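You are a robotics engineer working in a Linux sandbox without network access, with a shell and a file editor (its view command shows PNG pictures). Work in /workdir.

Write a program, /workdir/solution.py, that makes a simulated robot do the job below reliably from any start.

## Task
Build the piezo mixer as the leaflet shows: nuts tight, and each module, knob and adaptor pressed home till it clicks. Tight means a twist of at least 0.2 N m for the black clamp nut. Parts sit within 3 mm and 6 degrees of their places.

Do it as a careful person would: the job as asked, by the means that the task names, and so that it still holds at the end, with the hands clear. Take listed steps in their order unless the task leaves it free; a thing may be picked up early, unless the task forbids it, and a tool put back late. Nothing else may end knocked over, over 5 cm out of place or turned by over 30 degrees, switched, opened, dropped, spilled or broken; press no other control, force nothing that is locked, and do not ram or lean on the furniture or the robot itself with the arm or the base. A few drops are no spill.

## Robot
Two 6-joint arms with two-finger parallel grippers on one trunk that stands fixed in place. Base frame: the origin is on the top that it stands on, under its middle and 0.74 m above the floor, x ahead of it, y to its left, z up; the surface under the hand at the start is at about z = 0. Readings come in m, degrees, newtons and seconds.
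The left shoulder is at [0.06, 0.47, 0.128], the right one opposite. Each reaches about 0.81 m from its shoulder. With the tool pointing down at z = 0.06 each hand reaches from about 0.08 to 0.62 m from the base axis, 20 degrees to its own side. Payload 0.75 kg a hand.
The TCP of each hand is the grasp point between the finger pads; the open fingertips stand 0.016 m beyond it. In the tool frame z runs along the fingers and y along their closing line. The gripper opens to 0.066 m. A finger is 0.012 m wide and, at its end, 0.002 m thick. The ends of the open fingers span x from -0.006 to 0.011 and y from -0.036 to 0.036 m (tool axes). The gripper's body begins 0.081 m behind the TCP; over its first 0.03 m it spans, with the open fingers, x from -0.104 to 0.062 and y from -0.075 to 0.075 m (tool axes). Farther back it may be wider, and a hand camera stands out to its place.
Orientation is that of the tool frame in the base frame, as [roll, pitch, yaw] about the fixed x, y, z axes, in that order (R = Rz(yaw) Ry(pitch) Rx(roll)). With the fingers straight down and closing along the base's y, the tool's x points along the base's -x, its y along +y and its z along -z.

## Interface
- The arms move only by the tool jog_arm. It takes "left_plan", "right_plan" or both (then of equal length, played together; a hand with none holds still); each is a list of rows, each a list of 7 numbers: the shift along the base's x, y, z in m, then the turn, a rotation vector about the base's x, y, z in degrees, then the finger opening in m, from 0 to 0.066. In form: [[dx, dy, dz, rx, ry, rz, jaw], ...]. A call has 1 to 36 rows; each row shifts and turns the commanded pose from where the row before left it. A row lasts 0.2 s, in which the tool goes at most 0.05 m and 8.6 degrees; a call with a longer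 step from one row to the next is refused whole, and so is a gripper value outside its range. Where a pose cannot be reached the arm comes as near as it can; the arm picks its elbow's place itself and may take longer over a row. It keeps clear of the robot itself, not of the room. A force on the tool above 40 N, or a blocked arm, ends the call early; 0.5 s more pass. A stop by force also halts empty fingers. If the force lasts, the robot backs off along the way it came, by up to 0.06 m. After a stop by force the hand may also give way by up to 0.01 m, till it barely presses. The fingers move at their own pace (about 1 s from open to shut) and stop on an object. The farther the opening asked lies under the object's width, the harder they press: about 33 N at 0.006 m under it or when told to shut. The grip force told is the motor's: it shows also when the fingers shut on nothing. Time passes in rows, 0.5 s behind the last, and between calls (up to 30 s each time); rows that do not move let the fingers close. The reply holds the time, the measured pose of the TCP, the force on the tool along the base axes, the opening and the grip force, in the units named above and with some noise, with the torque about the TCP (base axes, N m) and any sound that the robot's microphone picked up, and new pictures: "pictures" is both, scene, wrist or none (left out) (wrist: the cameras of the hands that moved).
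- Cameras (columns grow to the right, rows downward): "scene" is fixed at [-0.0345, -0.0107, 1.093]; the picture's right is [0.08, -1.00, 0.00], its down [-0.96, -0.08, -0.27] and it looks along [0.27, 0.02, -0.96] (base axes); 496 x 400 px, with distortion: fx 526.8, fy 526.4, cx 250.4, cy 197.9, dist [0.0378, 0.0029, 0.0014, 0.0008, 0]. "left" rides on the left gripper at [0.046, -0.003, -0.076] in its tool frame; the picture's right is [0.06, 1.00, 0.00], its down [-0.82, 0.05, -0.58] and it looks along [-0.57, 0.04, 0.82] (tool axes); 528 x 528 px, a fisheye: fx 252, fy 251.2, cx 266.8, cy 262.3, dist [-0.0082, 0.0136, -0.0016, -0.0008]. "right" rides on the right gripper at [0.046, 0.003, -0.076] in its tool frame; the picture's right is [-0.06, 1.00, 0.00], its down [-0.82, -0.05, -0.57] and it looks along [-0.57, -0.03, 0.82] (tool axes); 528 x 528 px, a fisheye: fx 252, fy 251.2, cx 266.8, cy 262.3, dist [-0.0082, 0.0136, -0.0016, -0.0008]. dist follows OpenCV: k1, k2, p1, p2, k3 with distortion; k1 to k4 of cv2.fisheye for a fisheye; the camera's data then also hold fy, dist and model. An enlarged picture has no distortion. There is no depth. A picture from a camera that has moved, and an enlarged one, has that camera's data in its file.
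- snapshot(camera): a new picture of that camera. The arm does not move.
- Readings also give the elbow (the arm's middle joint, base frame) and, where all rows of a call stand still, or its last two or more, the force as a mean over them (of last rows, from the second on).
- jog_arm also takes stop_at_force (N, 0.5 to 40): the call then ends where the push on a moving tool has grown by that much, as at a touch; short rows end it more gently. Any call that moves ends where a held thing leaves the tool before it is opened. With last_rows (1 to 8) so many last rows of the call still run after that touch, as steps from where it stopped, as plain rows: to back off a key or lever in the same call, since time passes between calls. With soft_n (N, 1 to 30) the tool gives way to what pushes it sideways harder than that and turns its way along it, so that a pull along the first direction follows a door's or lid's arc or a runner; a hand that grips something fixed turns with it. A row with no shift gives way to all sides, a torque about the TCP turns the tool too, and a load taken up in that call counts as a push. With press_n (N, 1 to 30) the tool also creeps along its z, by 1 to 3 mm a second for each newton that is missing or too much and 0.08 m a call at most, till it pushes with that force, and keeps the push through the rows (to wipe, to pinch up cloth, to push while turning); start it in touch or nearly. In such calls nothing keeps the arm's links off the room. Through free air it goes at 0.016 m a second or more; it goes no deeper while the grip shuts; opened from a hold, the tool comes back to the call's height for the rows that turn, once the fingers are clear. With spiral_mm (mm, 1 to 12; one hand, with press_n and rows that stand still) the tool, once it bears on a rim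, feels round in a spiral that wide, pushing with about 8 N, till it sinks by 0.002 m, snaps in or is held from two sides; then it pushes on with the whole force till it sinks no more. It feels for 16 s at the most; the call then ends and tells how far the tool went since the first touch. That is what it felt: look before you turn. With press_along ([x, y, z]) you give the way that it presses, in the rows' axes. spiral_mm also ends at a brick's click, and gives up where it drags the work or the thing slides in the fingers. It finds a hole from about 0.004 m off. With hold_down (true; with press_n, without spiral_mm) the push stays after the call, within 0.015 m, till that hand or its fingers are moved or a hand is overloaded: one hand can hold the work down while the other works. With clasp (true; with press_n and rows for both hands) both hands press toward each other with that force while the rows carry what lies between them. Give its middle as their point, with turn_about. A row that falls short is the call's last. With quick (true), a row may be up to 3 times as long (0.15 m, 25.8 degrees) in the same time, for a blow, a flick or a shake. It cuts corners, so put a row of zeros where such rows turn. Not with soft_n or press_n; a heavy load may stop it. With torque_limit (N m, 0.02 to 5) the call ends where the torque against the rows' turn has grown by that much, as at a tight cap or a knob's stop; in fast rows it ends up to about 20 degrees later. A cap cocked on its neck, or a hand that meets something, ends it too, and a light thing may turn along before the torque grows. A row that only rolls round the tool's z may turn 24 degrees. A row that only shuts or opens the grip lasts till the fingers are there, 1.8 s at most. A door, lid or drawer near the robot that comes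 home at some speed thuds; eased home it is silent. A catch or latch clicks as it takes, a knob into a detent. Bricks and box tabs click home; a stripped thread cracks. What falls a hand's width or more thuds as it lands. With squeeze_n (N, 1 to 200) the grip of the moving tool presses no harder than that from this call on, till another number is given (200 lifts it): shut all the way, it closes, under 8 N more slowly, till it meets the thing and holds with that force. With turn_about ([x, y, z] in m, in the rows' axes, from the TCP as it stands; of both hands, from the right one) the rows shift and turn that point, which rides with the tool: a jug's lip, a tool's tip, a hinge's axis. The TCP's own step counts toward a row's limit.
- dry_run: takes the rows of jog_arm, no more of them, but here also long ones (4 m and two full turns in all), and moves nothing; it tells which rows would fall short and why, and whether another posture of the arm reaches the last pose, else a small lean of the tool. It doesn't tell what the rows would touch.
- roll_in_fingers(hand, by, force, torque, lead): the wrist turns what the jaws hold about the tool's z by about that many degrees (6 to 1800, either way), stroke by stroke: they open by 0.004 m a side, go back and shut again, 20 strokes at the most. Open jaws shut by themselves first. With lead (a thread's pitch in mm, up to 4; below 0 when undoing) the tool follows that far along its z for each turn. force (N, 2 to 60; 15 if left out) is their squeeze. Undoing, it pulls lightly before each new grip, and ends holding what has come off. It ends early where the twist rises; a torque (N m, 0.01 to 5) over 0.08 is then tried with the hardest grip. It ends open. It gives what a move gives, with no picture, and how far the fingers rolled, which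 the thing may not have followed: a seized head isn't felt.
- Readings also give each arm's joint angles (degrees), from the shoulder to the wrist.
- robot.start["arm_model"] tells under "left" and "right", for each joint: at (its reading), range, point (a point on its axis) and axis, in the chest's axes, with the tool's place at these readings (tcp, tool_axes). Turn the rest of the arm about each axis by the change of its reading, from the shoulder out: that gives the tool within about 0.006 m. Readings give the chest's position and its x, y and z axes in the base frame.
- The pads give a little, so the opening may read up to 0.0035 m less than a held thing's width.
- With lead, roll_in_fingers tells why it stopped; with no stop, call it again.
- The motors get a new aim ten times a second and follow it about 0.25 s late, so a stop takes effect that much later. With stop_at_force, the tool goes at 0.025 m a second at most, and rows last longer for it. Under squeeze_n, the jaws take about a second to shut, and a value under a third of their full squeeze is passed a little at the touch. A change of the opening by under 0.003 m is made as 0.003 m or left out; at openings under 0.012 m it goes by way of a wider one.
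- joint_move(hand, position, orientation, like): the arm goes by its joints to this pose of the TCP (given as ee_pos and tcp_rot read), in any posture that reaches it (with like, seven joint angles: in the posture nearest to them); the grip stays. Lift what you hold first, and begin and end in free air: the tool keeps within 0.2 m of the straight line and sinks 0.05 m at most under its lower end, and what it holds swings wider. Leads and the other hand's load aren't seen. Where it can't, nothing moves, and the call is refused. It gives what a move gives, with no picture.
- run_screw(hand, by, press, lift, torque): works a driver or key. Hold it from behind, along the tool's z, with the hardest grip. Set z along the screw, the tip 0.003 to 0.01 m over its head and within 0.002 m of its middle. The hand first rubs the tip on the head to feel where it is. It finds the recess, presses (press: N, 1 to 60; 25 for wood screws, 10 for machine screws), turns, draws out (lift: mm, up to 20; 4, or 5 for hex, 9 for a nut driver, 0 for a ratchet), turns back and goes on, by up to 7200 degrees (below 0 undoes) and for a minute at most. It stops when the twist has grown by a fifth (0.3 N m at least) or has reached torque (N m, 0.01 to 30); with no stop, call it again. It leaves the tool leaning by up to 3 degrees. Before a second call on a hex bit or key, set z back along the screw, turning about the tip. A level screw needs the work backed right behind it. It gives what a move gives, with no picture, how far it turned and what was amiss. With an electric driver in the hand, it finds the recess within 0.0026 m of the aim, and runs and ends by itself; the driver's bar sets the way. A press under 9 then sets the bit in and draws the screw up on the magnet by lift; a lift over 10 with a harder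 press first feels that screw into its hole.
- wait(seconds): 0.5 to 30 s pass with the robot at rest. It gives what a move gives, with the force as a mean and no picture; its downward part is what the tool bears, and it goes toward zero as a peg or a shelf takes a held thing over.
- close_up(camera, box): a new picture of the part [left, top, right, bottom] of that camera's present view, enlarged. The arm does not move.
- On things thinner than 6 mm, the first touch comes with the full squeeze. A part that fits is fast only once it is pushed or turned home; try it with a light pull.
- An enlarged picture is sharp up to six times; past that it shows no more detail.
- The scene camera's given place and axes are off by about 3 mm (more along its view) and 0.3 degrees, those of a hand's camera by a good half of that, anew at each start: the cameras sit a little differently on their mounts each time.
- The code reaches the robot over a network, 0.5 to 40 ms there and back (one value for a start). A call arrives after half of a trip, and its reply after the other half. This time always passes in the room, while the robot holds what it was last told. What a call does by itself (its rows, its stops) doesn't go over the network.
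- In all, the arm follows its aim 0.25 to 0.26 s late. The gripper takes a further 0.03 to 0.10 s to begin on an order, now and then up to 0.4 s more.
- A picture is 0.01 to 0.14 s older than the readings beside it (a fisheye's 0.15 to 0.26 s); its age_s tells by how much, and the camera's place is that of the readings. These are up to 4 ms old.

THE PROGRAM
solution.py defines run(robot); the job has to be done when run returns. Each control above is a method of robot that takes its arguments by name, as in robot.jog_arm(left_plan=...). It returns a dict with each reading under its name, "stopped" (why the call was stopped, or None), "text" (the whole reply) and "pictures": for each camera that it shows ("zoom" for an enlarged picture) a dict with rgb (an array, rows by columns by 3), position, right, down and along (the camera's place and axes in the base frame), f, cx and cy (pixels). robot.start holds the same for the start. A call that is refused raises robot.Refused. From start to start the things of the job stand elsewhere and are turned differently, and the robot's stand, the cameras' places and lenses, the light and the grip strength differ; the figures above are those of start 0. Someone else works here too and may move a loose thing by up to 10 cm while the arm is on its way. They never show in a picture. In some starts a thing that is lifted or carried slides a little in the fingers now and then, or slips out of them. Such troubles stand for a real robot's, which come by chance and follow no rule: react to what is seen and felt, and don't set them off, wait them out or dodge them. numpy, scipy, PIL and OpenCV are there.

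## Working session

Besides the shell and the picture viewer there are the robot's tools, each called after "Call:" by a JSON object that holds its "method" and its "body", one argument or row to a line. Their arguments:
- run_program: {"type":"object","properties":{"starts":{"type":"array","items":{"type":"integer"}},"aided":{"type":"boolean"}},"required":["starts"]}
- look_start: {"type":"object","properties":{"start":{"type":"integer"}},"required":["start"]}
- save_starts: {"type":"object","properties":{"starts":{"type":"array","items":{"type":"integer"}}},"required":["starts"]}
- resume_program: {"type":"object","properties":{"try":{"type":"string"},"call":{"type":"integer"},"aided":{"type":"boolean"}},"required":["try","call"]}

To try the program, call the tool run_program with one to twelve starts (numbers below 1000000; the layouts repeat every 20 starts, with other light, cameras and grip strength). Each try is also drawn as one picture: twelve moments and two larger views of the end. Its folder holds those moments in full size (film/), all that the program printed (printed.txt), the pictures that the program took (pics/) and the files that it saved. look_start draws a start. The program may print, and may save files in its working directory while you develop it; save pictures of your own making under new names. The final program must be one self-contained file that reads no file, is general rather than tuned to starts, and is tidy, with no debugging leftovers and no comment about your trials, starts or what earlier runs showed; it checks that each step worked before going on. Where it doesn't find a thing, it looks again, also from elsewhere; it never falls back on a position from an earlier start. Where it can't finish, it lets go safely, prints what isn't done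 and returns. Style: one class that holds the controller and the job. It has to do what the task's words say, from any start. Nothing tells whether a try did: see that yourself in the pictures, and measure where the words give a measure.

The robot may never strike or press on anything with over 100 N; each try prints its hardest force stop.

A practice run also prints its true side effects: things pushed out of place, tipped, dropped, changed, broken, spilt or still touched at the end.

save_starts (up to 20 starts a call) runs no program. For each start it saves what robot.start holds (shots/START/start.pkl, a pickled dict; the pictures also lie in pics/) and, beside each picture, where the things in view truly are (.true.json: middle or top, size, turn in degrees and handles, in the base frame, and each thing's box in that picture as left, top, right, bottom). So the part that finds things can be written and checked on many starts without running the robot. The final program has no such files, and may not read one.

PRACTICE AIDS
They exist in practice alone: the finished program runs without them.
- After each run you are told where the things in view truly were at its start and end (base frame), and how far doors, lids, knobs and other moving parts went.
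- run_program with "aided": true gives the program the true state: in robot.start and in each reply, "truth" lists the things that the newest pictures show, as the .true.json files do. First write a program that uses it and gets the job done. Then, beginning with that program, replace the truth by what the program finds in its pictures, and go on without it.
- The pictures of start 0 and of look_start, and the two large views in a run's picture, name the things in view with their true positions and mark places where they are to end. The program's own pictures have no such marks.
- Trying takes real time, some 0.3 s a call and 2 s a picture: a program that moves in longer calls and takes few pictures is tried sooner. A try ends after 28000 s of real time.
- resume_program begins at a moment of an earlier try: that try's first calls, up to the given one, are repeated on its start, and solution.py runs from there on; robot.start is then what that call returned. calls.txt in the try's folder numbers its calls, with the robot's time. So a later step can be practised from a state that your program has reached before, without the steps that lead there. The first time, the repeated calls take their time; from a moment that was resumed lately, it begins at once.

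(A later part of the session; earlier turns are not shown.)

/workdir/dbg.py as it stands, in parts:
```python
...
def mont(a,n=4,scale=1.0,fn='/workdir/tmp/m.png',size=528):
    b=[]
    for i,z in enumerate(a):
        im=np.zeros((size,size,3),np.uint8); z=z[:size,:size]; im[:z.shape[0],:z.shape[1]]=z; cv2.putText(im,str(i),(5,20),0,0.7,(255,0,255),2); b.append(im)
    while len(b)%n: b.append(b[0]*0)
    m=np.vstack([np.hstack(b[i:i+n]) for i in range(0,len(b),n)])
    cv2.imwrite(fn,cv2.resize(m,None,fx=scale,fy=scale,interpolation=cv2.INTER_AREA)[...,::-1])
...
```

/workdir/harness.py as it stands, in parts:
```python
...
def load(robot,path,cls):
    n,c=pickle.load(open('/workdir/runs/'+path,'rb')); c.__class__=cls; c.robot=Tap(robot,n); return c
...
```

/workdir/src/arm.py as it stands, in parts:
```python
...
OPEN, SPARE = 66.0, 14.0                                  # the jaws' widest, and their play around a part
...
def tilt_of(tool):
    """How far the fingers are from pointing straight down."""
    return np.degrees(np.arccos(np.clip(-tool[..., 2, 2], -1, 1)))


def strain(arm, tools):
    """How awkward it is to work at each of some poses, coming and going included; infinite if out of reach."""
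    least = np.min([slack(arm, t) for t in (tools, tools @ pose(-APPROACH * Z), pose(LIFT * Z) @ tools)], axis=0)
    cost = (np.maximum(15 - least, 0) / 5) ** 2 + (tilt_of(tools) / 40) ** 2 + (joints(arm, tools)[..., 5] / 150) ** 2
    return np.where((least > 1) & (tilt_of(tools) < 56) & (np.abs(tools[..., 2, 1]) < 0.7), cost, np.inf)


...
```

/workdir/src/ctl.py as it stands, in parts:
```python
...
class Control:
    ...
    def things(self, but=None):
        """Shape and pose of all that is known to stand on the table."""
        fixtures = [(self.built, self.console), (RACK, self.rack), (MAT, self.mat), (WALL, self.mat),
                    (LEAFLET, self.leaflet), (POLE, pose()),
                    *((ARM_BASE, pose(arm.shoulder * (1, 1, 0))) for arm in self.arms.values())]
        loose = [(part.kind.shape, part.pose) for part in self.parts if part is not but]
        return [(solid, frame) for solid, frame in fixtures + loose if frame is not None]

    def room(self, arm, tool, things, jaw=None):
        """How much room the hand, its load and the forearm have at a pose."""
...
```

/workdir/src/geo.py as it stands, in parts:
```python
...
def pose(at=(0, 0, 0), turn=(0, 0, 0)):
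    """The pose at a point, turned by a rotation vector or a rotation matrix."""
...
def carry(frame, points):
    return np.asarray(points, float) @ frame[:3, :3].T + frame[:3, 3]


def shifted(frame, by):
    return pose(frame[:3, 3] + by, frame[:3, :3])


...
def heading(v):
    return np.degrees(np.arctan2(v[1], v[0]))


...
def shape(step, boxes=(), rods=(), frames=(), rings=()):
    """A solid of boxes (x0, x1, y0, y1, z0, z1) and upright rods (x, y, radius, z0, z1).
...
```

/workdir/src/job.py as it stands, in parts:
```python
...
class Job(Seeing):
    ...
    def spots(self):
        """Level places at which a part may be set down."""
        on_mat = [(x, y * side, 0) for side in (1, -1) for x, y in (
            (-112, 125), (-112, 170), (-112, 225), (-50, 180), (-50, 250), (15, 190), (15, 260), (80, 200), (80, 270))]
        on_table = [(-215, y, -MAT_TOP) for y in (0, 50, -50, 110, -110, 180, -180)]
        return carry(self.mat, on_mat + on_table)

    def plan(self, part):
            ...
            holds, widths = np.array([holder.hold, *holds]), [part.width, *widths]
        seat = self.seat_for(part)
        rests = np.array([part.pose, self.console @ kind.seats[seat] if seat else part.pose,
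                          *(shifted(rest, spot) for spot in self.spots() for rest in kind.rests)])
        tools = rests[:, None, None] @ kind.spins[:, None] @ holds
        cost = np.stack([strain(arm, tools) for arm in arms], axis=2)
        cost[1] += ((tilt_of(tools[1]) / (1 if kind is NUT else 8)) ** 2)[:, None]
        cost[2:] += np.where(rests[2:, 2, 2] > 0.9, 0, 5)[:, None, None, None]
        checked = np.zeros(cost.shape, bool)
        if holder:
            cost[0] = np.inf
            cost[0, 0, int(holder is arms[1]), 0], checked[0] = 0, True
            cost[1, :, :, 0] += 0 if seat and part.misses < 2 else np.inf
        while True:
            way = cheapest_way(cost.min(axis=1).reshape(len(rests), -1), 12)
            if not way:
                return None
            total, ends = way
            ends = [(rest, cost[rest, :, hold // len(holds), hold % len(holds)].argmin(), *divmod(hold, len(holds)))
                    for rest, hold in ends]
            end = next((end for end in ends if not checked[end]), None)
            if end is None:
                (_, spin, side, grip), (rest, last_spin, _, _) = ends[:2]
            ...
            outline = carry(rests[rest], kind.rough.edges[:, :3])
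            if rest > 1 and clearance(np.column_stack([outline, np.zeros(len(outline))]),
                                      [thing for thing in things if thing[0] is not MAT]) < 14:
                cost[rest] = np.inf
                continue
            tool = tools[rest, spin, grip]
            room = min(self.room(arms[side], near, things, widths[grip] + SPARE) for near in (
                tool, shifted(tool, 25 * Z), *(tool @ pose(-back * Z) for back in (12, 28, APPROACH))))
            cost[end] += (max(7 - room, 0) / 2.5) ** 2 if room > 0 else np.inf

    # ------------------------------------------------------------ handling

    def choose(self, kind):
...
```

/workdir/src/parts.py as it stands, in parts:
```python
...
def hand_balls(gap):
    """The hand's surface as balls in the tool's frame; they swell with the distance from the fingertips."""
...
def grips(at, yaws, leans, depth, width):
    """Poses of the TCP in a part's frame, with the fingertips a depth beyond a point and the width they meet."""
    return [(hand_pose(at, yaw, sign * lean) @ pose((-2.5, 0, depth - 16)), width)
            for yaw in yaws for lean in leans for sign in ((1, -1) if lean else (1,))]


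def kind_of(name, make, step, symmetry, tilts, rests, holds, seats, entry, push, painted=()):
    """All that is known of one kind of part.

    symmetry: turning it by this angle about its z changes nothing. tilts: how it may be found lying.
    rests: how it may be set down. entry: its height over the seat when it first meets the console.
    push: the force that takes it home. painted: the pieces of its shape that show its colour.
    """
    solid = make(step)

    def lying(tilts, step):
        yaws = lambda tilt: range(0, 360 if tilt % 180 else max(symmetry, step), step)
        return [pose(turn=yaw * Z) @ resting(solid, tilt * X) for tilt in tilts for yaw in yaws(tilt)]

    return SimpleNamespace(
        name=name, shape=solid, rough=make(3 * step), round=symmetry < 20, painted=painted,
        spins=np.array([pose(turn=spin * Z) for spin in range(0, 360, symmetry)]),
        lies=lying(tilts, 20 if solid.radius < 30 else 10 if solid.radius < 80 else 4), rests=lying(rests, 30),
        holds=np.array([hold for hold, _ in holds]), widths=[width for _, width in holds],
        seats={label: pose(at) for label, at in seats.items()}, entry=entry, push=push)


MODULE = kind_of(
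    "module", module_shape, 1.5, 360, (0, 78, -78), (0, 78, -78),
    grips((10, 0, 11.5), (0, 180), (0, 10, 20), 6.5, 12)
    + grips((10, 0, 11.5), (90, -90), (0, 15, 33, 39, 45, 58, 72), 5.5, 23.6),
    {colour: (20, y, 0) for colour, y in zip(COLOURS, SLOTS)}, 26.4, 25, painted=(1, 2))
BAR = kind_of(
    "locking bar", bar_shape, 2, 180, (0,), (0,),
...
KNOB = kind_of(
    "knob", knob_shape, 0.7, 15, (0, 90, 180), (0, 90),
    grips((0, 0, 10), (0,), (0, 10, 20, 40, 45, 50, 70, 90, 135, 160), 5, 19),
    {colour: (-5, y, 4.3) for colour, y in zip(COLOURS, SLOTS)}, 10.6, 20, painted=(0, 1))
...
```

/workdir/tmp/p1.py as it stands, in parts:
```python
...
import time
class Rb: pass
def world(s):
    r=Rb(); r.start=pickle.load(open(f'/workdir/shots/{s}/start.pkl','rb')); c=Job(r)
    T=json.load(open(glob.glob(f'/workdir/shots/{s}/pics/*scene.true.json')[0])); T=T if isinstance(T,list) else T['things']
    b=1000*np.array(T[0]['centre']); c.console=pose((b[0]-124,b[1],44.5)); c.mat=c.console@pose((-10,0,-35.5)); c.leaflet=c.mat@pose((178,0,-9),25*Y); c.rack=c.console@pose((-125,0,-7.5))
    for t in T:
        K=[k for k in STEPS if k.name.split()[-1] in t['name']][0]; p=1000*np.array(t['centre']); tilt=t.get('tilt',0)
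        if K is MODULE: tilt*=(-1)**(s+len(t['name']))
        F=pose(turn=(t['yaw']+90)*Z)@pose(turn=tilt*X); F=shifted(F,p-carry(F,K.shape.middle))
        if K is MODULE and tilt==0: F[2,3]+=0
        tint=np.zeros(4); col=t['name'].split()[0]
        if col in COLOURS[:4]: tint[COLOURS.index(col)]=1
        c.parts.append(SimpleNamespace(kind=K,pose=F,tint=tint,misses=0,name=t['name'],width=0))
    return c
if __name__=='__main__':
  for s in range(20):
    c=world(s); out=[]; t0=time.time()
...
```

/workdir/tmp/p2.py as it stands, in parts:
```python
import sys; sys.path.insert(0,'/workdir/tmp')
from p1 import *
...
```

```bash
cd /workdir; cat > tmp/p3.py <<'E'
import sys; sys.path.insert(0,'/workdir/tmp')
import faulthandler; faulthandler.dump_traceback_later(60,exit=True)
src=open('/workdir/tmp/p1.py').read().replace('range(20)',sys.argv[1])
exec(src)
E
python tmp/p3.py '[13]'; python - <<'E'
import json,glob
for s in range(20):
    T=json.load(open(glob.glob(f'/workdir/shots/{s}/pics/*scene.true.json')[0])); T=T if isinstance(T,list) else T['things']
    b=T[0]['centre']
    print(s,'mat x',round(b[0]*1000-124-10-160),round(b[0]*1000-124-10+160),'y',round(b[1]*1000),' '.join(f"{t['name'][0]}{t['name'].split()[-1][0].upper()}({t['centre'][0]*1000:.0f},{t['centre'][1]*1000:.0f},{t['centre'][2]*1000:.0f},y{t['yaw']:.0f},t{t.get('tilt',0):.0f})" for t in T[1:] if 'adaptor' not in t['name']))
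E
```

```text
0 mat x 154 474 y 10 rM(400,361,23,y120,t72) yM(370,-155,32,y-94,t0) gM(383,230,25,y-93,t78) bM(376,-214,25,y-83,t78) wM(496,285,19,y0,t95) rK(138,221,9,y-92,t90) yK(209,254,18,y142,t0) gK(250,-299,18,y130,t0) bK(312,194,18,y-51,t0) wK(253,-378,9,y-55,t0) bN(532,-345,7,y4,t0)
1 mat x 104 424 y 10 rM(365,334,25,y104,t78) yM(320,-155,32,y-94,t0) gM(320,245,32,y-88,t0) bM(321,-220,32,y-90,t0) wM(342,174,25,y-80,t78) rK(251,202,18,y-157,t0) yK(265,287,18,y91,t0) gK(121,-194,18,y-93,t0) bK(130,275,18,y21,t0) wK(189,-202,18,y99,t0) bN(411,-274,16,y110,t0)
2 mat x 154 474 y -40 rM(356,331,20,y72,t75) yM(512,-373,23,y9,t0) gM(370,195,32,y-88,t0) bM(420,-217,25,y35,t78) wM(463,266,25,y118,t78) rK(319,119,18,y-34,t0) yK(192,349,9,y-40,t0) gK(232,-366,18,y-14,t0) bK(189,204,18,y-179,t0) wK(249,-326,18,y81,t0) bN(555,-305,7,y-86,t0)
3 mat x 204 524 y -40 rM(461,283,25,y43,t78) yM(421,-205,32,y-94,t0) gM(420,195,32,y-88,t0) bM(491,-313,25,y-67,t78) wM(420,130,32,y-86,t0) rK(298,141,18,y58,t0) yK(161,232,9,y-79,t0) gK(260,-438,9,y114,t0) bK(274,259,18,y125,t0) wK(257,-308,18,y118,t0) bN(510,-217,16,y-16,t0)
4 mat x 154 474 y -40 rM(427,324,16,y80,t78) yM(370,-205,32,y-94,t0) gM(370,195,32,y-88,t0) bM(371,-270,32,y-90,t0) wM(370,130,32,y-86,t0) rK(255,356,9,y178,t0) yK(310,324,9,y-54,t0) gK(192,-232,18,y-42,t0) bK(221,262,18,y10,t0) wK(335,-313,18,y120,t0) bN(427,-344,16,y58,t0)
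5 mat x 154 474 y -40 rM(379,239,25,y12,t78) yM(407,-237,25,y161,t78) gM(485,223,23,y-32,t73) bM(448,-407,21,y-147,t78) wM(367,144,25,y-73,t78) rK(187,284,18,y-80,t0) yK(293,195,18,y92,t0) gK(191,-290,18,y-150,t0) bK(223,356,9,y110,t0) wK(225,-247,18,y-31,t0) bN(484,-289,9,y-47,t19)
6 mat x 204 524 y 10 rM(491,307,25,y-91,t78) yM(434,-225,25,y171,t78) gM(443,387,16,y-58,t78) bM(541,-316,23,y55,t79) wM(420,180,32,y-86,t0) rK(217,220,18,y61,t0) yK(250,341,18,y-91,t0) gK(400,-378,9,y14,t0) bK(300,256,18,y29,t0) wK(275,-226,18,y-79,t0) bN(444,-340,9,y-75,t18)
7 mat x 204 524 y 10 rM(470,401,16,y98,t78) yM(421,-155,32,y-94,t0) gM(523,271,25,y-103,t78) bM(421,-220,32,y-90,t0) wM(420,180,32,y-86,t0) rK(58,112,9,y-84,t0) yK(256,217,18,y136,t0) gK(328,-145,18,y-71,t0) bK(307,385,9,y-22,t0) wK(404,-411,9,y-154,t0) bN(468,-338,11,y-82,t41)
8 mat x 154 474 y -40 rM(358,358,16,y116,t78) yM(401,-252,25,y-145,t78) gM(396,190,25,y-79,t78) bM(442,-413,21,y-169,t66) wM(449,263,25,y-67,t78) rK(278,314,9,y175,t90) yK(100,245,9,y-44,t0) gK(258,-224,18,y74,t0) bK(205,166,18,y160,t0) wK(195,-230,18,y85,t0) bN(357,-389,9,y-152,t19)
9 mat x 154 474 y -40 rM(370,260,32,y-86,t0) yM(414,-243,25,y-3,t78) gM(370,195,32,y-88,t0) bM(377,-416,16,y42,t78) wM(413,331,16,y-74,t78) rK(206,174,18,y-174,t0) yK(330,118,18,y-134,t0) gK(260,-422,9,y-134,t0) bK(207,356,9,y169,t0) wK(232,-269,18,y-166,t0) bN(359,-216,16,y42,t0)
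10 mat x 104 424 y 10 rM(312,323,25,y-143,t78) yM(321,-155,32,y-94,t0) gM(320,245,32,y-88,t0) bM(322,-291,25,y-13,t78) wM(320,180,32,y-86,t0) rK(148,214,18,y74,t0) yK(201,229,18,y-77,t0) gK(186,-374,9,y71,t0) bK(50,225,9,y110,t0) wK(234,-270,18,y-114,t0) bN(408,-325,16,y78,t0)
11 mat x 154 474 y -40 rM(381,323,22,y37,t78) yM(371,-205,32,y-94,t0) gM(370,195,32,y-88,t0) bM(415,-417,16,y38,t78) wM(370,130,32,y-86,t0) rK(206,261,18,y-23,t0) yK(312,295,18,y138,t0) gK(181,-247,18,y26,t0) bK(174,192,18,y-18,t0) wK(277,-321,18,y31,t0) bN(500,-322,7,y127,t0)
12 mat x 154 474 y -40 rM(416,340,16,y-149,t78) yM(370,-205,32,y-94,t0) gM(370,195,32,y-88,t0) bM(396,-403,16,y-92,t78) wM(370,130,32,y-86,t0) rK(250,119,18,y-176,t0) yK(175,247,18,y-125,t0) gK(240,-291,18,y-120,t0) bK(314,364,9,y-179,t0) wK(332,-322,18,y4,t0) bN(405,-303,16,y25,t0)
13 mat x 154 474 y -40 rM(374,305,23,y65,t98) yM(414,-244,25,y-153,t78) gM(465,226,25,y76,t78) bM(489,-363,21,y-29,t57) wM(370,130,32,y-86,t0) rK(181,259,18,y-62,t0) yK(302,235,18,y-125,t0) gK(298,-400,9,y-175,t90) bK(295,128,18,y-97,t0) wK(211,-331,18,y50,t0) bN(368,-330,16,y-178,t0)
14 mat x 154 474 y 10 rM(372,384,21,y152,t57) yM(370,-155,32,y-94,t0) gM(370,245,32,y-88,t0) bM(371,-220,32,y-90,t0) wM(370,180,32,y-86,t0) rK(133,225,9,y91,t90) yK(203,307,18,y-100,t0) gK(288,-195,18,y-70,t0) bK(241,224,18,y-49,t0) wK(202,-280,18,y-129,t0) bN(414,-308,16,y87,t0)
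15 mat x 104 424 y 10 rM(366,387,16,y95,t78) yM(321,-155,32,y-94,t0) gM(371,167,25,y-90,t78) bM(415,-364,16,y-63,t78) wM(397,294,25,y175,t78) rK(265,333,18,y-139,t0) yK(129,260,18,y-145,t0) gK(123,-224,18,y35,t0) bK(122,298,18,y72,t0) wK(202,-343,9,y-179,t90) bN(317,-314,16,y-69,t0)
16 mat x 154 474 y 10 rM(416,252,25,y-70,t78) yM(460,-293,25,y21,t78) gM(359,178,25,y72,t78) bM(438,-192,25,y-37,t78) wM(401,383,16,y-95,t78) rK(180,244,18,y100,t0) yK(274,426,9,y84,t0) gK(156,-189,18,y50,t0) bK(306,387,9,y-115,t0) wK(203,-222,18,y76,t0) bN(398,-384,7,y-113,t0)
17 mat x 154 474 y -40 rM(370,260,32,y-86,t0) yM(363,-243,25,y-1,t78) gM(401,346,16,y-127,t78) bM(473,-312,25,y-133,t78) wM(356,150,25,y-110,t78) rK(272,337,9,y104,t0) yK(261,290,18,y-29,t0) gK(316,-329,18,y-173,t0) bK(259,230,18,y23,t0) wK(271,-350,18,y127,t0) bN(382,-371,16,y-124,t0)
18 mat x 154 474 y -40 rM(438,327,18,y108,t101) yM(383,-392,23,y-130,t76) gM(362,241,25,y83,t78) bM(371,-270,32,y-90,t0) wM(370,130,32,y-86,t0) rK(142,198,9,y-88,t90) yK(236,234,18,y152,t0) gK(255,-291,18,y96,t0) bK(193,245,18,y-178,t0) wK(277,-418,9,y-37,t0) bN(471,-307,16,y-63,t0)
19 mat x 104 424 y 10 rM(323,328,25,y-89,t78) yM(313,-214,25,y-12,t78) gM(320,245,32,y-88,t0) bM(366,-373,16,y110,t78) wM(320,180,32,y-86,t0) rK(127,271,18,y171,t0) yK(253,189,18,y-164,t0) gK(252,-276,18,y-112,t0) bK(174,318,18,y-73,t0) wK(252,-138,18,y-85,t0) bN(435,-315,9,y-42,t18)Timeout (0:01:00)!
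Thread 0x00007fdb0df14780 (most recent call first):
  File "/workdir/src/geo.py", line 170 in distance
  File "/workdir/src/geo.py", line 180 in clearance
  File "/workdir/src/ctl.py", line 38 in room
  File "/workdir/src/job.py", line 76 in <genexpr>
  File "/workdir/src/job.py", line 76 in plan
  File "<string>", line 24 in <module>
  File "/workdir/tmp/p3.py", line 4 in <module>
```

```bash
cd /workdir; python - <<'E'
import sys,glob,json; sys.path.insert(0,'/workdir')
from dbg import *
ims=[]
for s,name in ((0,'red gain'),(8,'red gain'),(13,'green gain'),(14,'red gain'),(15,'white master'),(18,'red gain'),(0,'white mod'),(13,'red mod'),(13,'blue mod'),(14,'red mod'),(18,'red mod'),(7,'nut')):
    f=glob.glob(f'/workdir/shots/{s}/pics/*scene.true.json')[0]
    T=json.load(open(f)); T=T if isinstance(T,list) else T['things']
    t=[t for t in T if name in t['name']][0]; b=t['box']; im=cv2.imread(f.replace('.true.json','.png'))[...,::-1]
    im=np.pad(im,((40,40),(40,40),(0,0))); u,v=int((b[0]+b[2])/2)+40,int((b[1]+b[3])/2)+40
    ims.append(cv2.resize(im[v-33:v+33,u-33:u+33],(528,528),interpolation=cv2.INTER_CUBIC))
mont(ims,4,0.6)
print(t)
E
```

```text
Traceback (most recent call last):
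  File "<stdin>", line 7, in <module>
KeyError: 'box'
```

View /workdir/tmp/m.png

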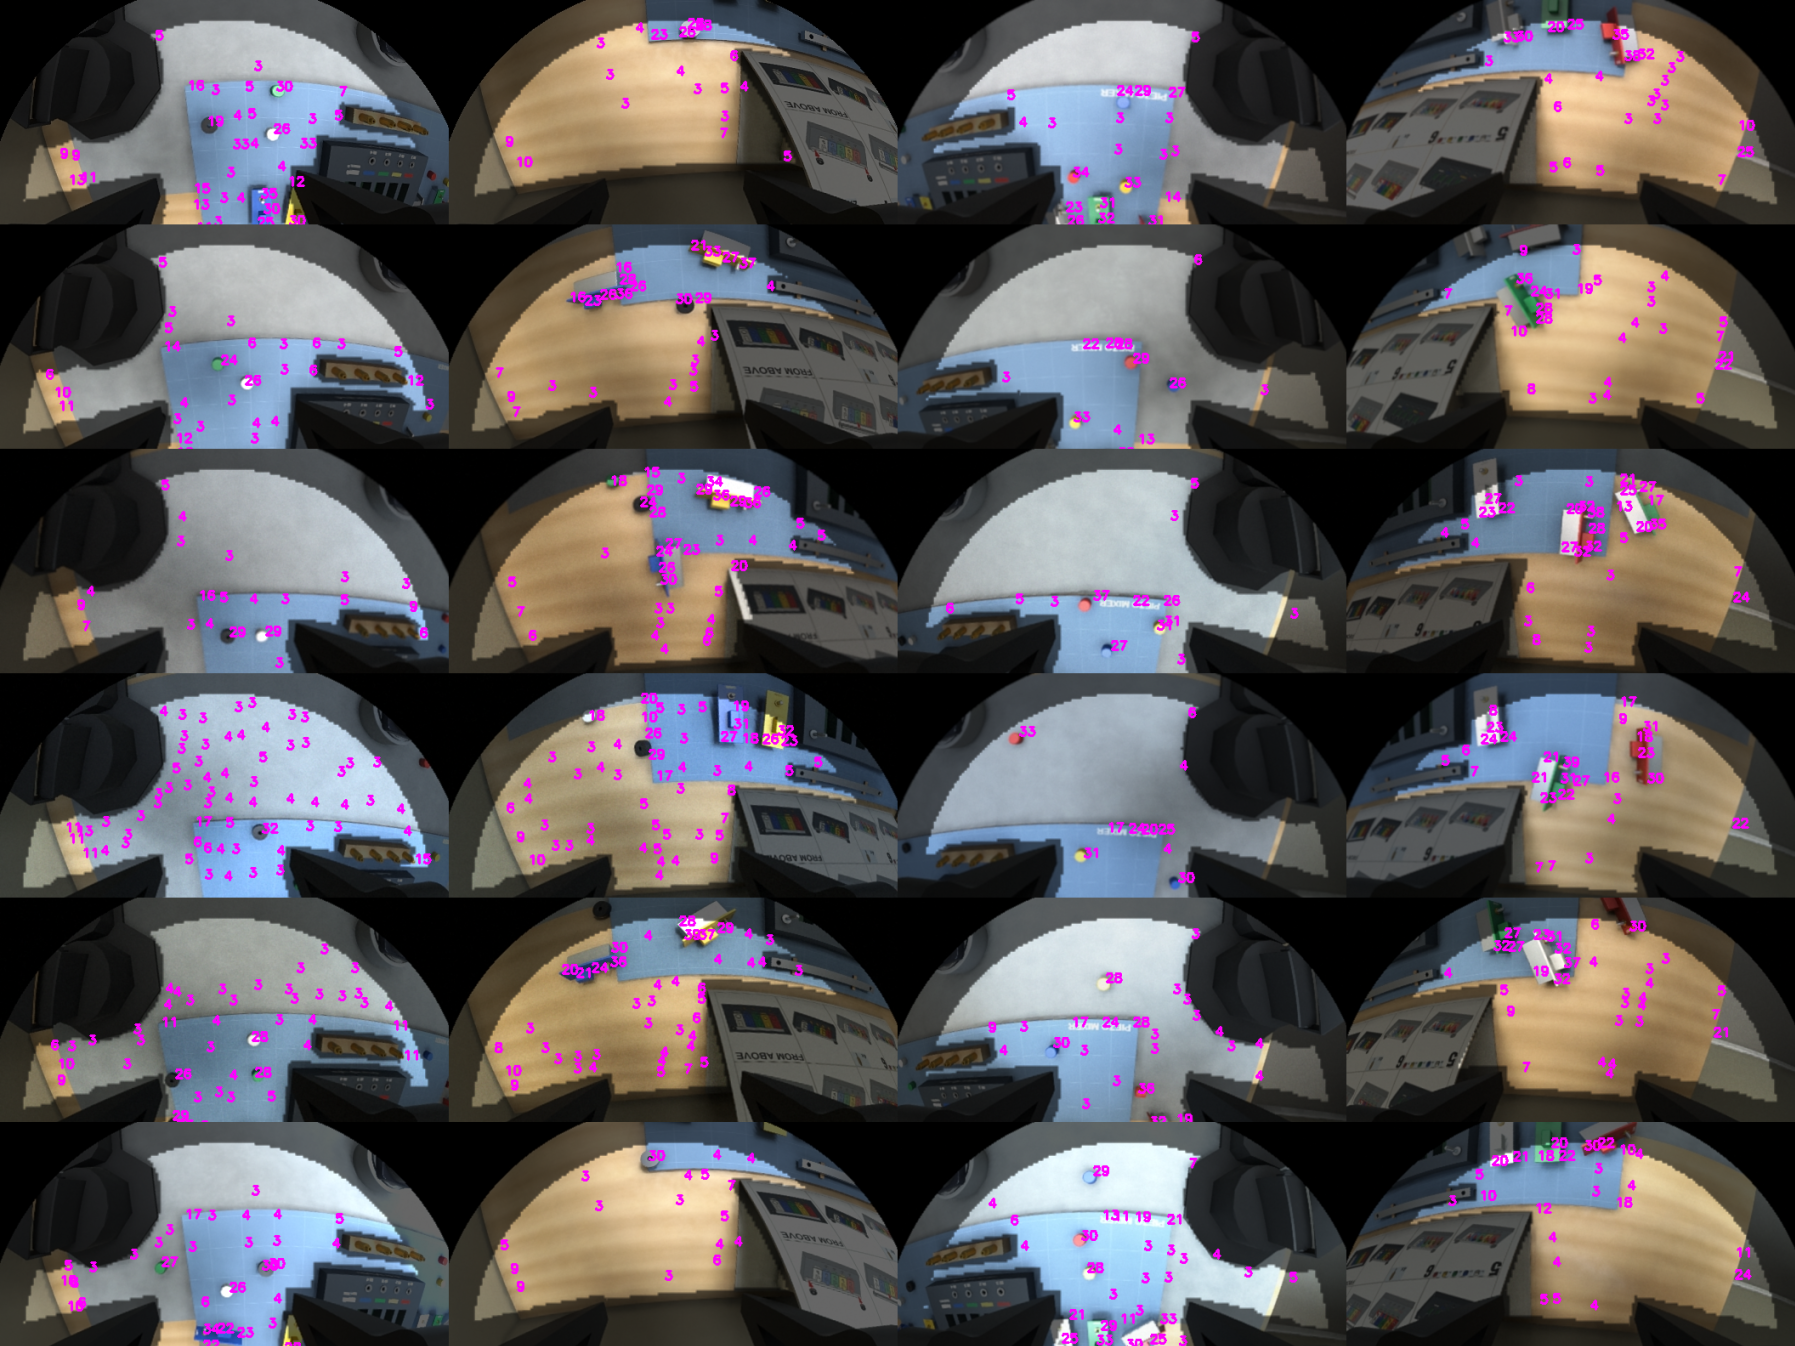

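```bash
cd /workdir; head -c 900 $(ls shots/0/pics/*scene.true.json); python - <<'E'
import sys,glob,json; sys.path.insert(0,'/workdir')
from dbg import *
ims=[]
for s,name in ((0,'red gain'),(8,'red gain'),(13,'green gain'),(14,'red gain'),(15,'white master'),(18,'red gain'),(0,'white mod'),(13,'red mod'),(13,'blue mod'),(14,'red mod'),(18,'red mod'),(7,'nut')):
    f=glob.glob(f'/workdir/shots/{s}/pics/*scene.true.json')[0]
    T=json.load(open(f)); T=T if isinstance(T,list) else T['things']
    t=[t for t in T if name in t['name']][0]; b=[v for k,v in t.items() if 'box' in k][0]; 
    if isinstance(b,dict): b=b['scene']
    im=cv2.imread(f.replace('.true.json','.png'))[...,::-1]
    im=np.pad(im,((40,40),(40,40),(0,0))); u,v=int((b[0]+b[2])/2)+40,int((b[1]+b[3])/2)+40
    ims.append(cv2.resize(im[v-33:v+33,u-33:u+33],(528,528),interpolation=cv2.INTER_CUBIC))
    print(t)
mont(ims,4,0.6)
E
```

```text
{"time_s": 0.0, "things": [{"name": "locking bar", "centre": [0.448, 0.01, 0.021], "size": [0.236, 0.014, 0.012], "yaw": -90.0, "tilt": 0, "foot_top_z": [0.015, 0.027], "box": [202, 105, 310, 121]}, {"name": "red module", "centre": [0.4, 0.361, 0.023], "size": [0.034, 0.085, 0.045], "yaw": 120.0, "tilt": 72, "foot_top_z": [-0.007, 0.053], "box": [75, 110, 112, 137]}, {"name": "yellow module", "centre": [0.37, -0.155, 0.032], "size": [0.034, 0.085, 0.045], "yaw": -94.0, "tilt": 0, "foot_top_z": [0.009, 0.054], "box": [319, 130, 341, 169]}, {"name": "green module", "centre": [0.383, 0.23, 0.025], "size": [0.034, 0.085, 0.045], "yaw": -93.0, "tilt": 78, "foot_top_z": [0.004, 0.046], "box": [141, 111, 165, 152]}, {"name": "blue module", "centre": [0.376, -0.214, 0.025], "size": [0.034, 0.085, 0.045], "yaw": -83.0, "tilt": 78, "foot_top_z": [0.004, 0.046], "box": [346, 130, 370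, 173]}, {"name{'name': 'red gain knob', 'centre': [0.138, 0.221, 0.009], 'size': [0.019, 0.019, 0.018], 'yaw': -92.0, 'tilt': 90, 'foot_top_z': [-0.004, 0.023], 'box': [136, 240, 147, 251]}
{'name': 'red gain knob', 'centre': [0.278, 0.314, 0.009], 'size': [0.019, 0.019, 0.018], 'yaw': 175.0, 'tilt': 90, 'foot_top_z': [-0.002, 0.021], 'box': [108, 207, 119, 216]}Traceback (most recent call last):
  File "<stdin>", line 7, in <module>
IndexError: list index out of range
```

View /workdir/tmp/m.png

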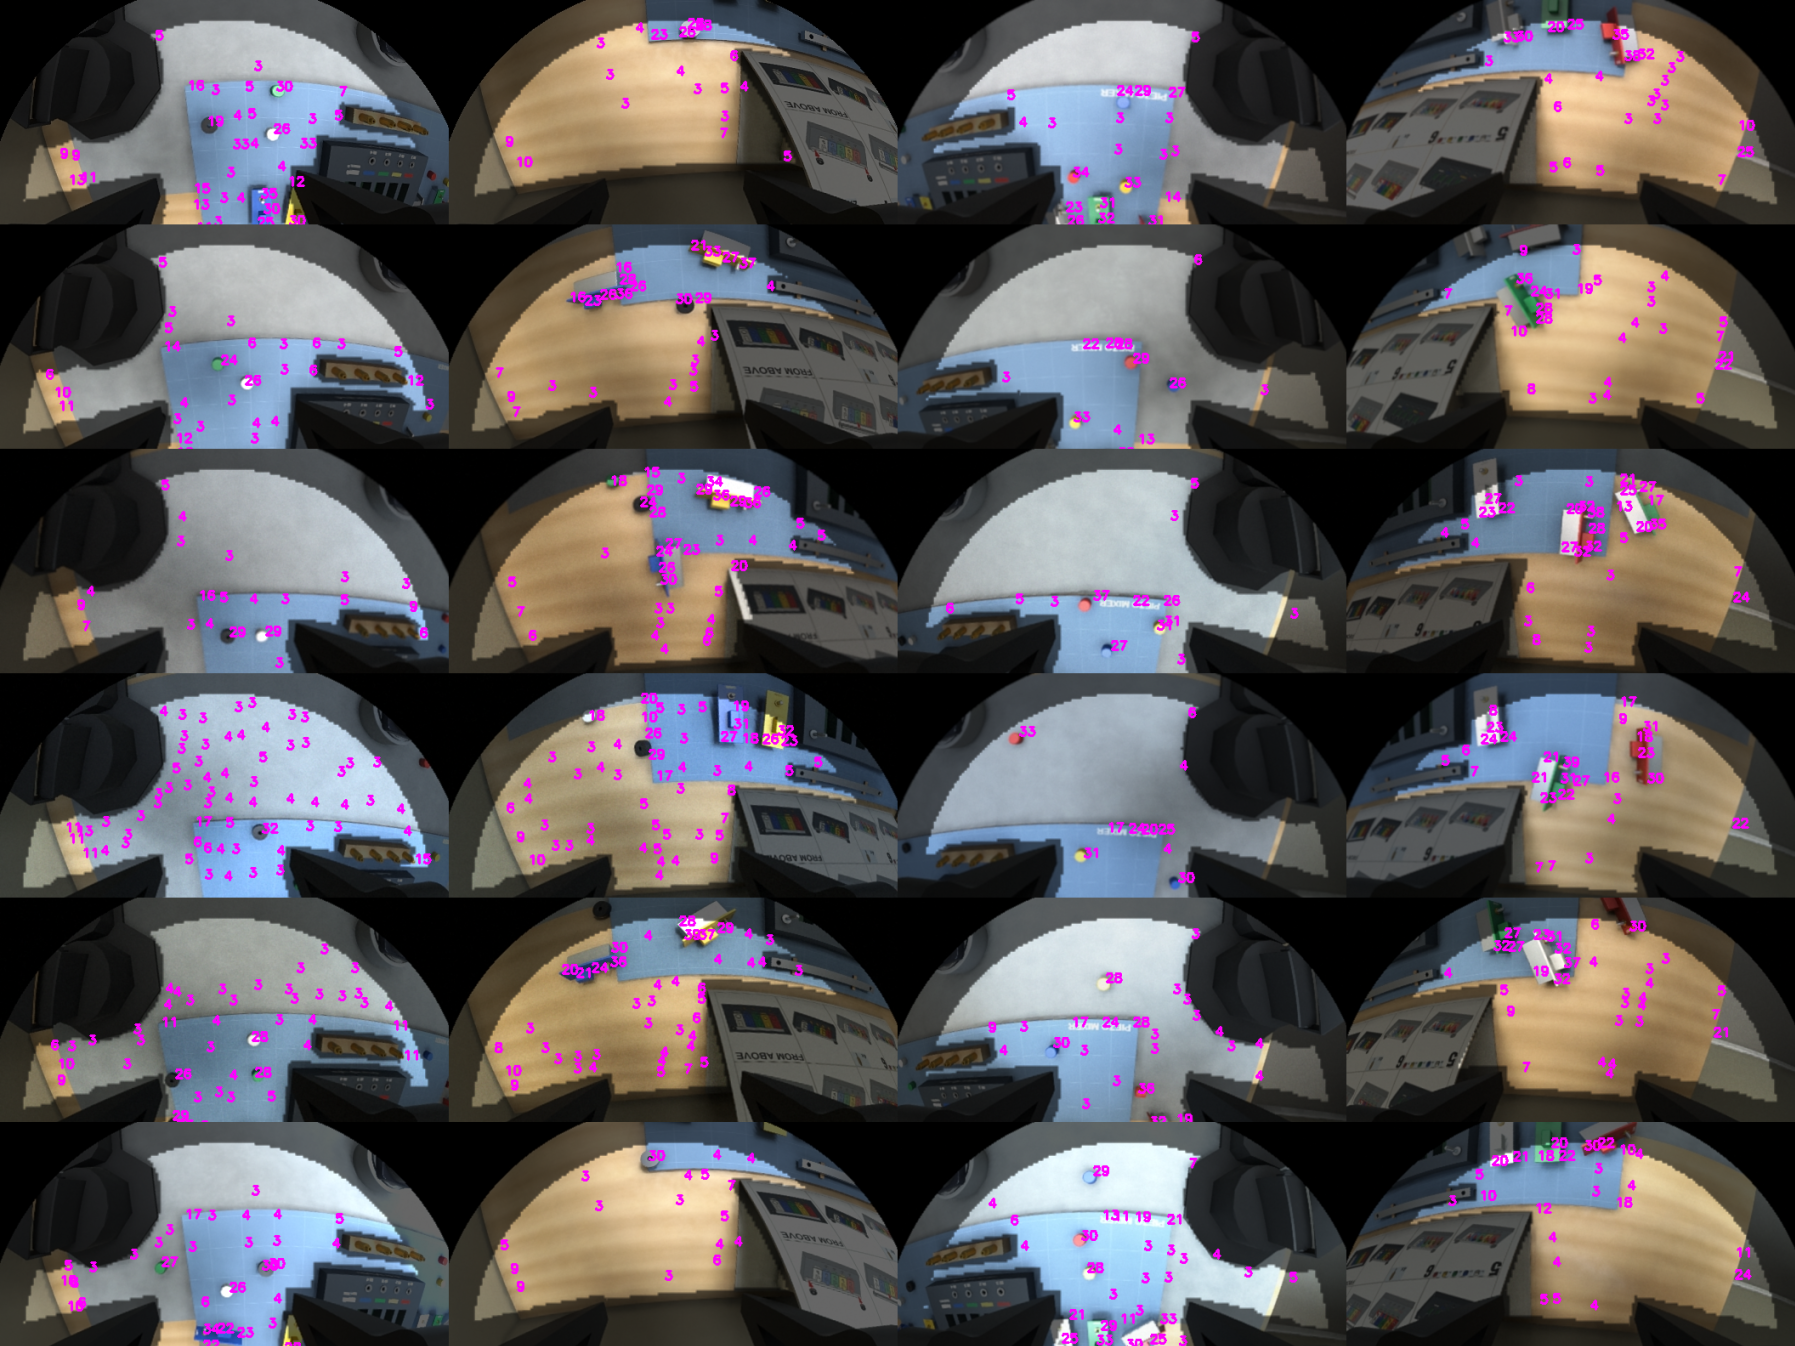

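```bash
cd /workdir; python - <<'E'
a=open('tmp/p1.py').read()
a=a.replace("        if K is MODULE and tilt==0: F[2,3]+=0\n","""        if K is KNOB and tilt: 
            F=max([pose(turn=(t['yaw']+d)*Z)@pose(turn=tilt*X) for d in (0,180)],key=lambda F:F[:3,2]@(p-c.mat[:3,3])); F=shifted(F,p-carry(F,K.shape.middle))
""").replace("(-1)**(s+len(t['name']))","(-1)**(s+len(t['name'])+FLIP)").replace("class Rb: pass","class Rb: pass\nimport os; FLIP=int(os.environ.get('FLIP',0))")
open('tmp/p1.py','w').write(a)

a=open('src/parts.py').read()
a=a.replace('''    return SimpleNamespace(
        name=name, shape=solid,''','''    widths, holds = [width for _, width in holds], np.array([hold for hold, _ in holds])
    rests, spins = np.array(lying(rests, 30)), np.array([pose(turn=spin * Z) for spin in range(0, 360, symmetry)])
    return SimpleNamespace(
        name=name, shape=solid,''')
a=a.replace('''        spins=np.array([pose(turn=spin * Z) for spin in range(0, 360, symmetry)]),
''','''        spins=spins,
''').replace("rests=lying(rests, 30),","rests=rests,").replace("holds=np.array([hold for hold, _ in holds]), widths=[width for _, width in holds],","holds=holds, widths=widths,")
a=a.replace('''    + grips((10, 0, 11.5), (90, -90), (0, 15, 33, 39, 45, 58, 72), 5.5, 23.6),''','''    + grips((10, 0, 11.5), (90, -90), (0, 15, 33, 39, 45, 58, 72), 5.5, 23.6)
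    + [(pose((10, 0, -4.2), side * 90 * X) @ hold, width)
       for side in (1, -1) for hold, width in grips((0, 0, 0), (0, 180), (0, 15, 30), 4, 44.4)],''')
open('src/parts.py','w').write(a)

a=open('src/job.py').read()
a=a.replace('''        checked = np.zeros(cost.shape, bool)
''','''        for grip, width in enumerate(widths):
            balls, rows = hand_balls(round(width + SPARE)), (kind.rests[:, None] @ kind.spins @ holds[grip])[..., 2, :]
            grounded = (rows[..., :3] @ balls[:, :3].T + rows[..., 3:] - balls[:, 3]).min(axis=2) < 0
            cost[2:, :, :, grip] += np.tile(np.where(grounded, np.inf, 0), (len(self.spots()), 1))[..., None]
        checked = np.zeros(cost.shape, bool)
''').replace('''        while True:
            way = cheapest_way''','''        for _ in range(600):
            way = cheapest_way''').replace('''if room > 0 else np.inf

''','''if room > 0 else np.inf
        return None

''')
open('src/job.py','w').write(a)
E
sed -i 's/dump_traceback_later(60/dump_traceback_later(520/' tmp/p3.py
(FLIP=1 python tmp/p3.py '[0,2,5,6,7,8,13,14,15,16,17,18,19]' > tmp/o1.txt 2>&1 &) ; python tmp/p3.py '[0,2,5,6,7,8,13,14,15,16,17,18,19]'; sleep 20; echo; cat tmp/o1.txt
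```

```text
0 yMr15 rMl27_l0 bMr33_r0 gMl6~l45_r0 wMl5~l45_r0 lBl10 bNr0 wKr0 yKl0 gKr0 bKl0 FAIL ['red gain knob'] gAl0 gAl0 gAr0 gAl0 49
2 yMr0 gMl15 wMl45_r0 rMl42_l0 bMr6~r45_r0 lBr0 bNr15_r0 wKr0 gKr0 rKl0 yKl0 bKl10 gAr0 gAl0 gAl0 gAr0 24
5 yMr33_r0 rMl39_l0 bMr45_r0 wMl45_r0 gMl28_r0 lBr0 bNr19 wKr0 gKr0 rKl0 yKl0 bKl10 gAr0 gAl0 gAl0 gAr0 21
6 wMl0_r0 bMr34_r0 yMr33_l0 gMl33_l10 rMl33_l0 FAIL ['locking bar'] bNr18 rKl0 wKr0 yKl0 gKr10 bKl10 gAr0 gAl0 gAl0 gAl0 23
7 bMr0 yMr15(22) wMl0_r0 rMl33_l0 gMl39_l10 FAIL ['locking bar'] bNr41 rKl0 wKr0 yKl0 gKr10 bKl10 gAr0 gAl0 gAl0 gAl0 24
8 bMr27_r0 rMl45_l0 gMl33_r0 yMr6~r45_l0 wMl6~r33_r0 lBr0 bNr19 wKr0 gKr0 yKl0 bKl10 FAIL ['red gain knob'] gAr0 gAl0 gAl0 gAr0 44
13 wMl0_r0 bMr24_r0 gMl45_r0 rMl53_l0 yMr6~r33_r0 lBr0 bNr0 wKr0 rKl0 yKl0 bKl10 FAIL ['green gain knob'] gAr0 gAl0 gAl0 gAr0 44
14 bMr0 gMl0 yMr15 wMl15 rMl12_l0 lBl10 bNr0 wKr0 yKl0 gKr0 bKl0 FAIL ['red gain knob'] gAl0 gAl0 gAr0 gAl0 42
15 yMr10 gMl33_l0 bMr39_l0 rMl33_l0 wMl6~r33_r0 lBl0 bNr0 rKl0 gKr0 yKl0 bKl0 FAIL ['white master knob'] gAr0 gAl0 gAr0 gAl0 46
16 gMl39_r0 wMl33_r0 bMr33_r0 rMl33_l0 yMr6~r45_l0 lBl10 bNr0 rKl0 wKr0 gKr0 yKl0 bKl0 gAl0 gAl0 gAr0 gAl0 22
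17 rMl0 gMl45_r0 wMl45_r0 yMr33_r0 bMr33_r0 lBr0 bNr0 wKr0 rKl0 gKr0 yKl0 bKl10 gAr0 gAl0 gAl0 gAr0 22
18 bMr0 wMl0_r0 gMl45_r0 yMr31_r0 rMl11~l45_l0 lBr0 bNr0 wKr0 gKr0 yKl0 bKl10 FAIL ['red gain knob'] gAr0 gAl0 gAl0 gAr0 50
19 gMl0 wMl15 rMl33_l0 bMr39_r0 yMr33_l0 lBl0 bNr18 rKl0 gKr0 wKr0 yKl0 bKl0 gAr0 gAl0 gAr0 gAl0 22

0 yMr15 bMr39_r0 gMl39_l0 rMl33_l0 wMl50_r0 lBl10 bNr0 wKr0 yKl0 gKr0 bKl0 FAIL ['red gain knob'] gAl0 gAl0 gAr0 gAl0 46
2 yMr0 gMl15 rMl36_l0 wMl12~r33_r0 bMr12~r33_r0 lBr0 bNr15_r0 wKr0 gKr0 rKl0 yKl0 bKl10 gAr0 gAl0 gAl0 gAr0 34
5 rMl39_l0 bMr33_r0 wMl6~r39_r0 yMr6~r39_l0 gMl17~r39_r0 lBr0 bNr19 wKr0 gKr0 rKl0 yKl0 bKl10 gAr0 gAl0 gAl0 gAr0 22
6 wMl0_r0 rMl39_l0 yMr33_l0 gMl45_l10 bMr7~r39_r0 FAIL ['locking bar'] bNr18 rKl0 wKr0 yKl0 gKr10 bKl10 gAr0 gAl0 gAl0 gAl0 28
7 bMr0 yMr15(22) wMl0_r0 rMl45_l0 gMl12~r33_l10 FAIL ['locking bar'] bNr41 rKl0 wKr0 yKl0 gKr10 bKl10 gAr0 gAl0 gAl0 gAl0 28
8 bMr21_r0 wMl39_r0 gMl45_r0 rMl39_l0 yMr6~r33_r0 lBr0 bNr19 wKr0 gKr0 yKl0 bKl10 FAIL ['red gain knob'] gAr0 gAl0 gAl0 gAr0 44
13 bMr42 wMl0_r0 gMl45_r0 rMl53_l0 yMr12~r45_l0 lBr0 bNr0 wKr0 rKl0 yKl0 bKl10 FAIL ['green gain knob'] gAr0 gAl0 gAl0 gAr0 49
14 bMr0 gMl0 yMr15 wMl15 rMl42 lBl10 bNr0 wKr0 yKl0 gKr0 bKl0 FAIL ['red gain knob'] gAl0 gAl0 gAr0 gAl0 40
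15 yMr10 bMr39_l0 rMl45_l0 wMl45_r0 gMl6~l39_r0 lBl0 bNr0 rKl0 gKr0 yKl0 bKl0 FAIL ['white master knob'] gAr0 gAl0 gAr0 gAl0 43
16 rMl33_l0 wMl39_r0 gMl6~r33_l0 bMr6~r39_r0 yMr12~l33_l0 lBl10 bNr0 rKl0 wKr0 gKr0 yKl0 bKl0 gAl0 gAl0 gAr0 gAl0 31
17 rMl0 yMr45_l0 gMl33_r0 wMl6~r39_r0 bMr12~r45_r0 lBr0 bNr0 wKr0 rKl0 gKr0 yKl0 bKl10 gAr0 gAl0 gAl0 gAr0 23
18 bMr0 wMl0_r0 yMr31_r0 gMl45_r0 rMl29~r33_l0 lBr0 bNr0 wKr0 gKr0 yKl0 bKl10 FAIL ['red gain knob'] gAr0 gAl0 gAl0 gAr0 43
19 gMl0 wMl15 bMr39_l0 yMr45_l0 rMl33_l0 lBl0 bNr18 rKl0 gKr0 wKr0 yKl0 bKl0 gAr0 gAl0 gAr0 gAl0 18
```

```bash
cd /workdir; cat > tmp/p2.py <<'E'
import sys; sys.path.insert(0,'/workdir/tmp')
from p1 import *
c=world(14); p=[p for p in c.parts if p.name=='red gain knob'][0]; K=KNOB; L=c.arms['left']
p.pose = p.pose @ pose(turn=(heading(p.pose[2, :2]) - 90) * Z); print(p.pose)
tools=p.pose@K.spins[:,None]@K.holds; st=strain(L,tools)
for i,j in zip(*np.nonzero(np.isfinite(st))):
    t=tools[i,j]
    if abs(t[2,1])<.1: print(i,j,round(st[i,j],1),round(tilt_of(t)),t[:3,2],[round(c.room(L,n,c.things(p),33),1) for n in (t,shifted(t,25*Z),t@pose(-12*Z),t@pose(-45*Z))])
E
timeout 100 python tmp/p2.py 0
```

```text
[[  0.02   0.    -1.   141.92]
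 [ -1.     0.    -0.02 225.16]
 [  0.     1.     0.     9.  ]
 [  0.     0.     0.     1.  ]]
6 5 2.6 50 [ 0.77  0.01 -0.64] [np.float64(1.7), np.float64(26.7), np.float64(9.4), 30]
6 7 2.2 45 [ 0.71  0.01 -0.71] [np.float64(1.7), np.float64(26.7), np.float64(10.2), 30]
6 9 1.9 40 [ 0.64  0.01 -0.77] [np.float64(1.8), np.float64(26.8), np.float64(11.0), 30]
6 11 0.8 20 [ 0.34  0.01 -0.94] [np.float64(2.5), np.float64(26.8), np.float64(13.8), 30]
6 13 0.2 0 [ 0.  0. -1.] [np.float64(4.0), np.float64(25.9), np.float64(16.0), 30]
6 15 1.3 45 [-0.71 -0.01 -0.71] [np.float64(-10.7), np.float64(14.3), np.float64(-2.3), np.float64(4.0)]
18 6 1.6 50 [ 0.77  0.01 -0.64] [np.float64(-14.8), np.float64(10.2), np.float64(-7.1), np.float64(14.2)]
18 8 1.3 45 [ 0.71  0.01 -0.71] [np.float64(-1.7), np.float64(23.3), np.float64(6.7), 30]
18 10 1.1 40 [ 0.64  0.01 -0.77] [np.float64(1.8), np.float64(26.8), np.float64(11.0), 30]
18 12 0.5 20 [ 0.34  0.01 -0.94] [np.float64(2.5), np.float64(26.8), np.float64(13.8), 30]
18 14 0.5 0 [-0.  0. -1.] [np.float64(4.0), np.float64(25.9), np.float64(16.0), 30]
18 16 2.3 45 [-0.71 -0.01 -0.71] [np.float64(-4.7), np.float64(17.0), np.float64(0.4), np.float64(24.5)]
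```

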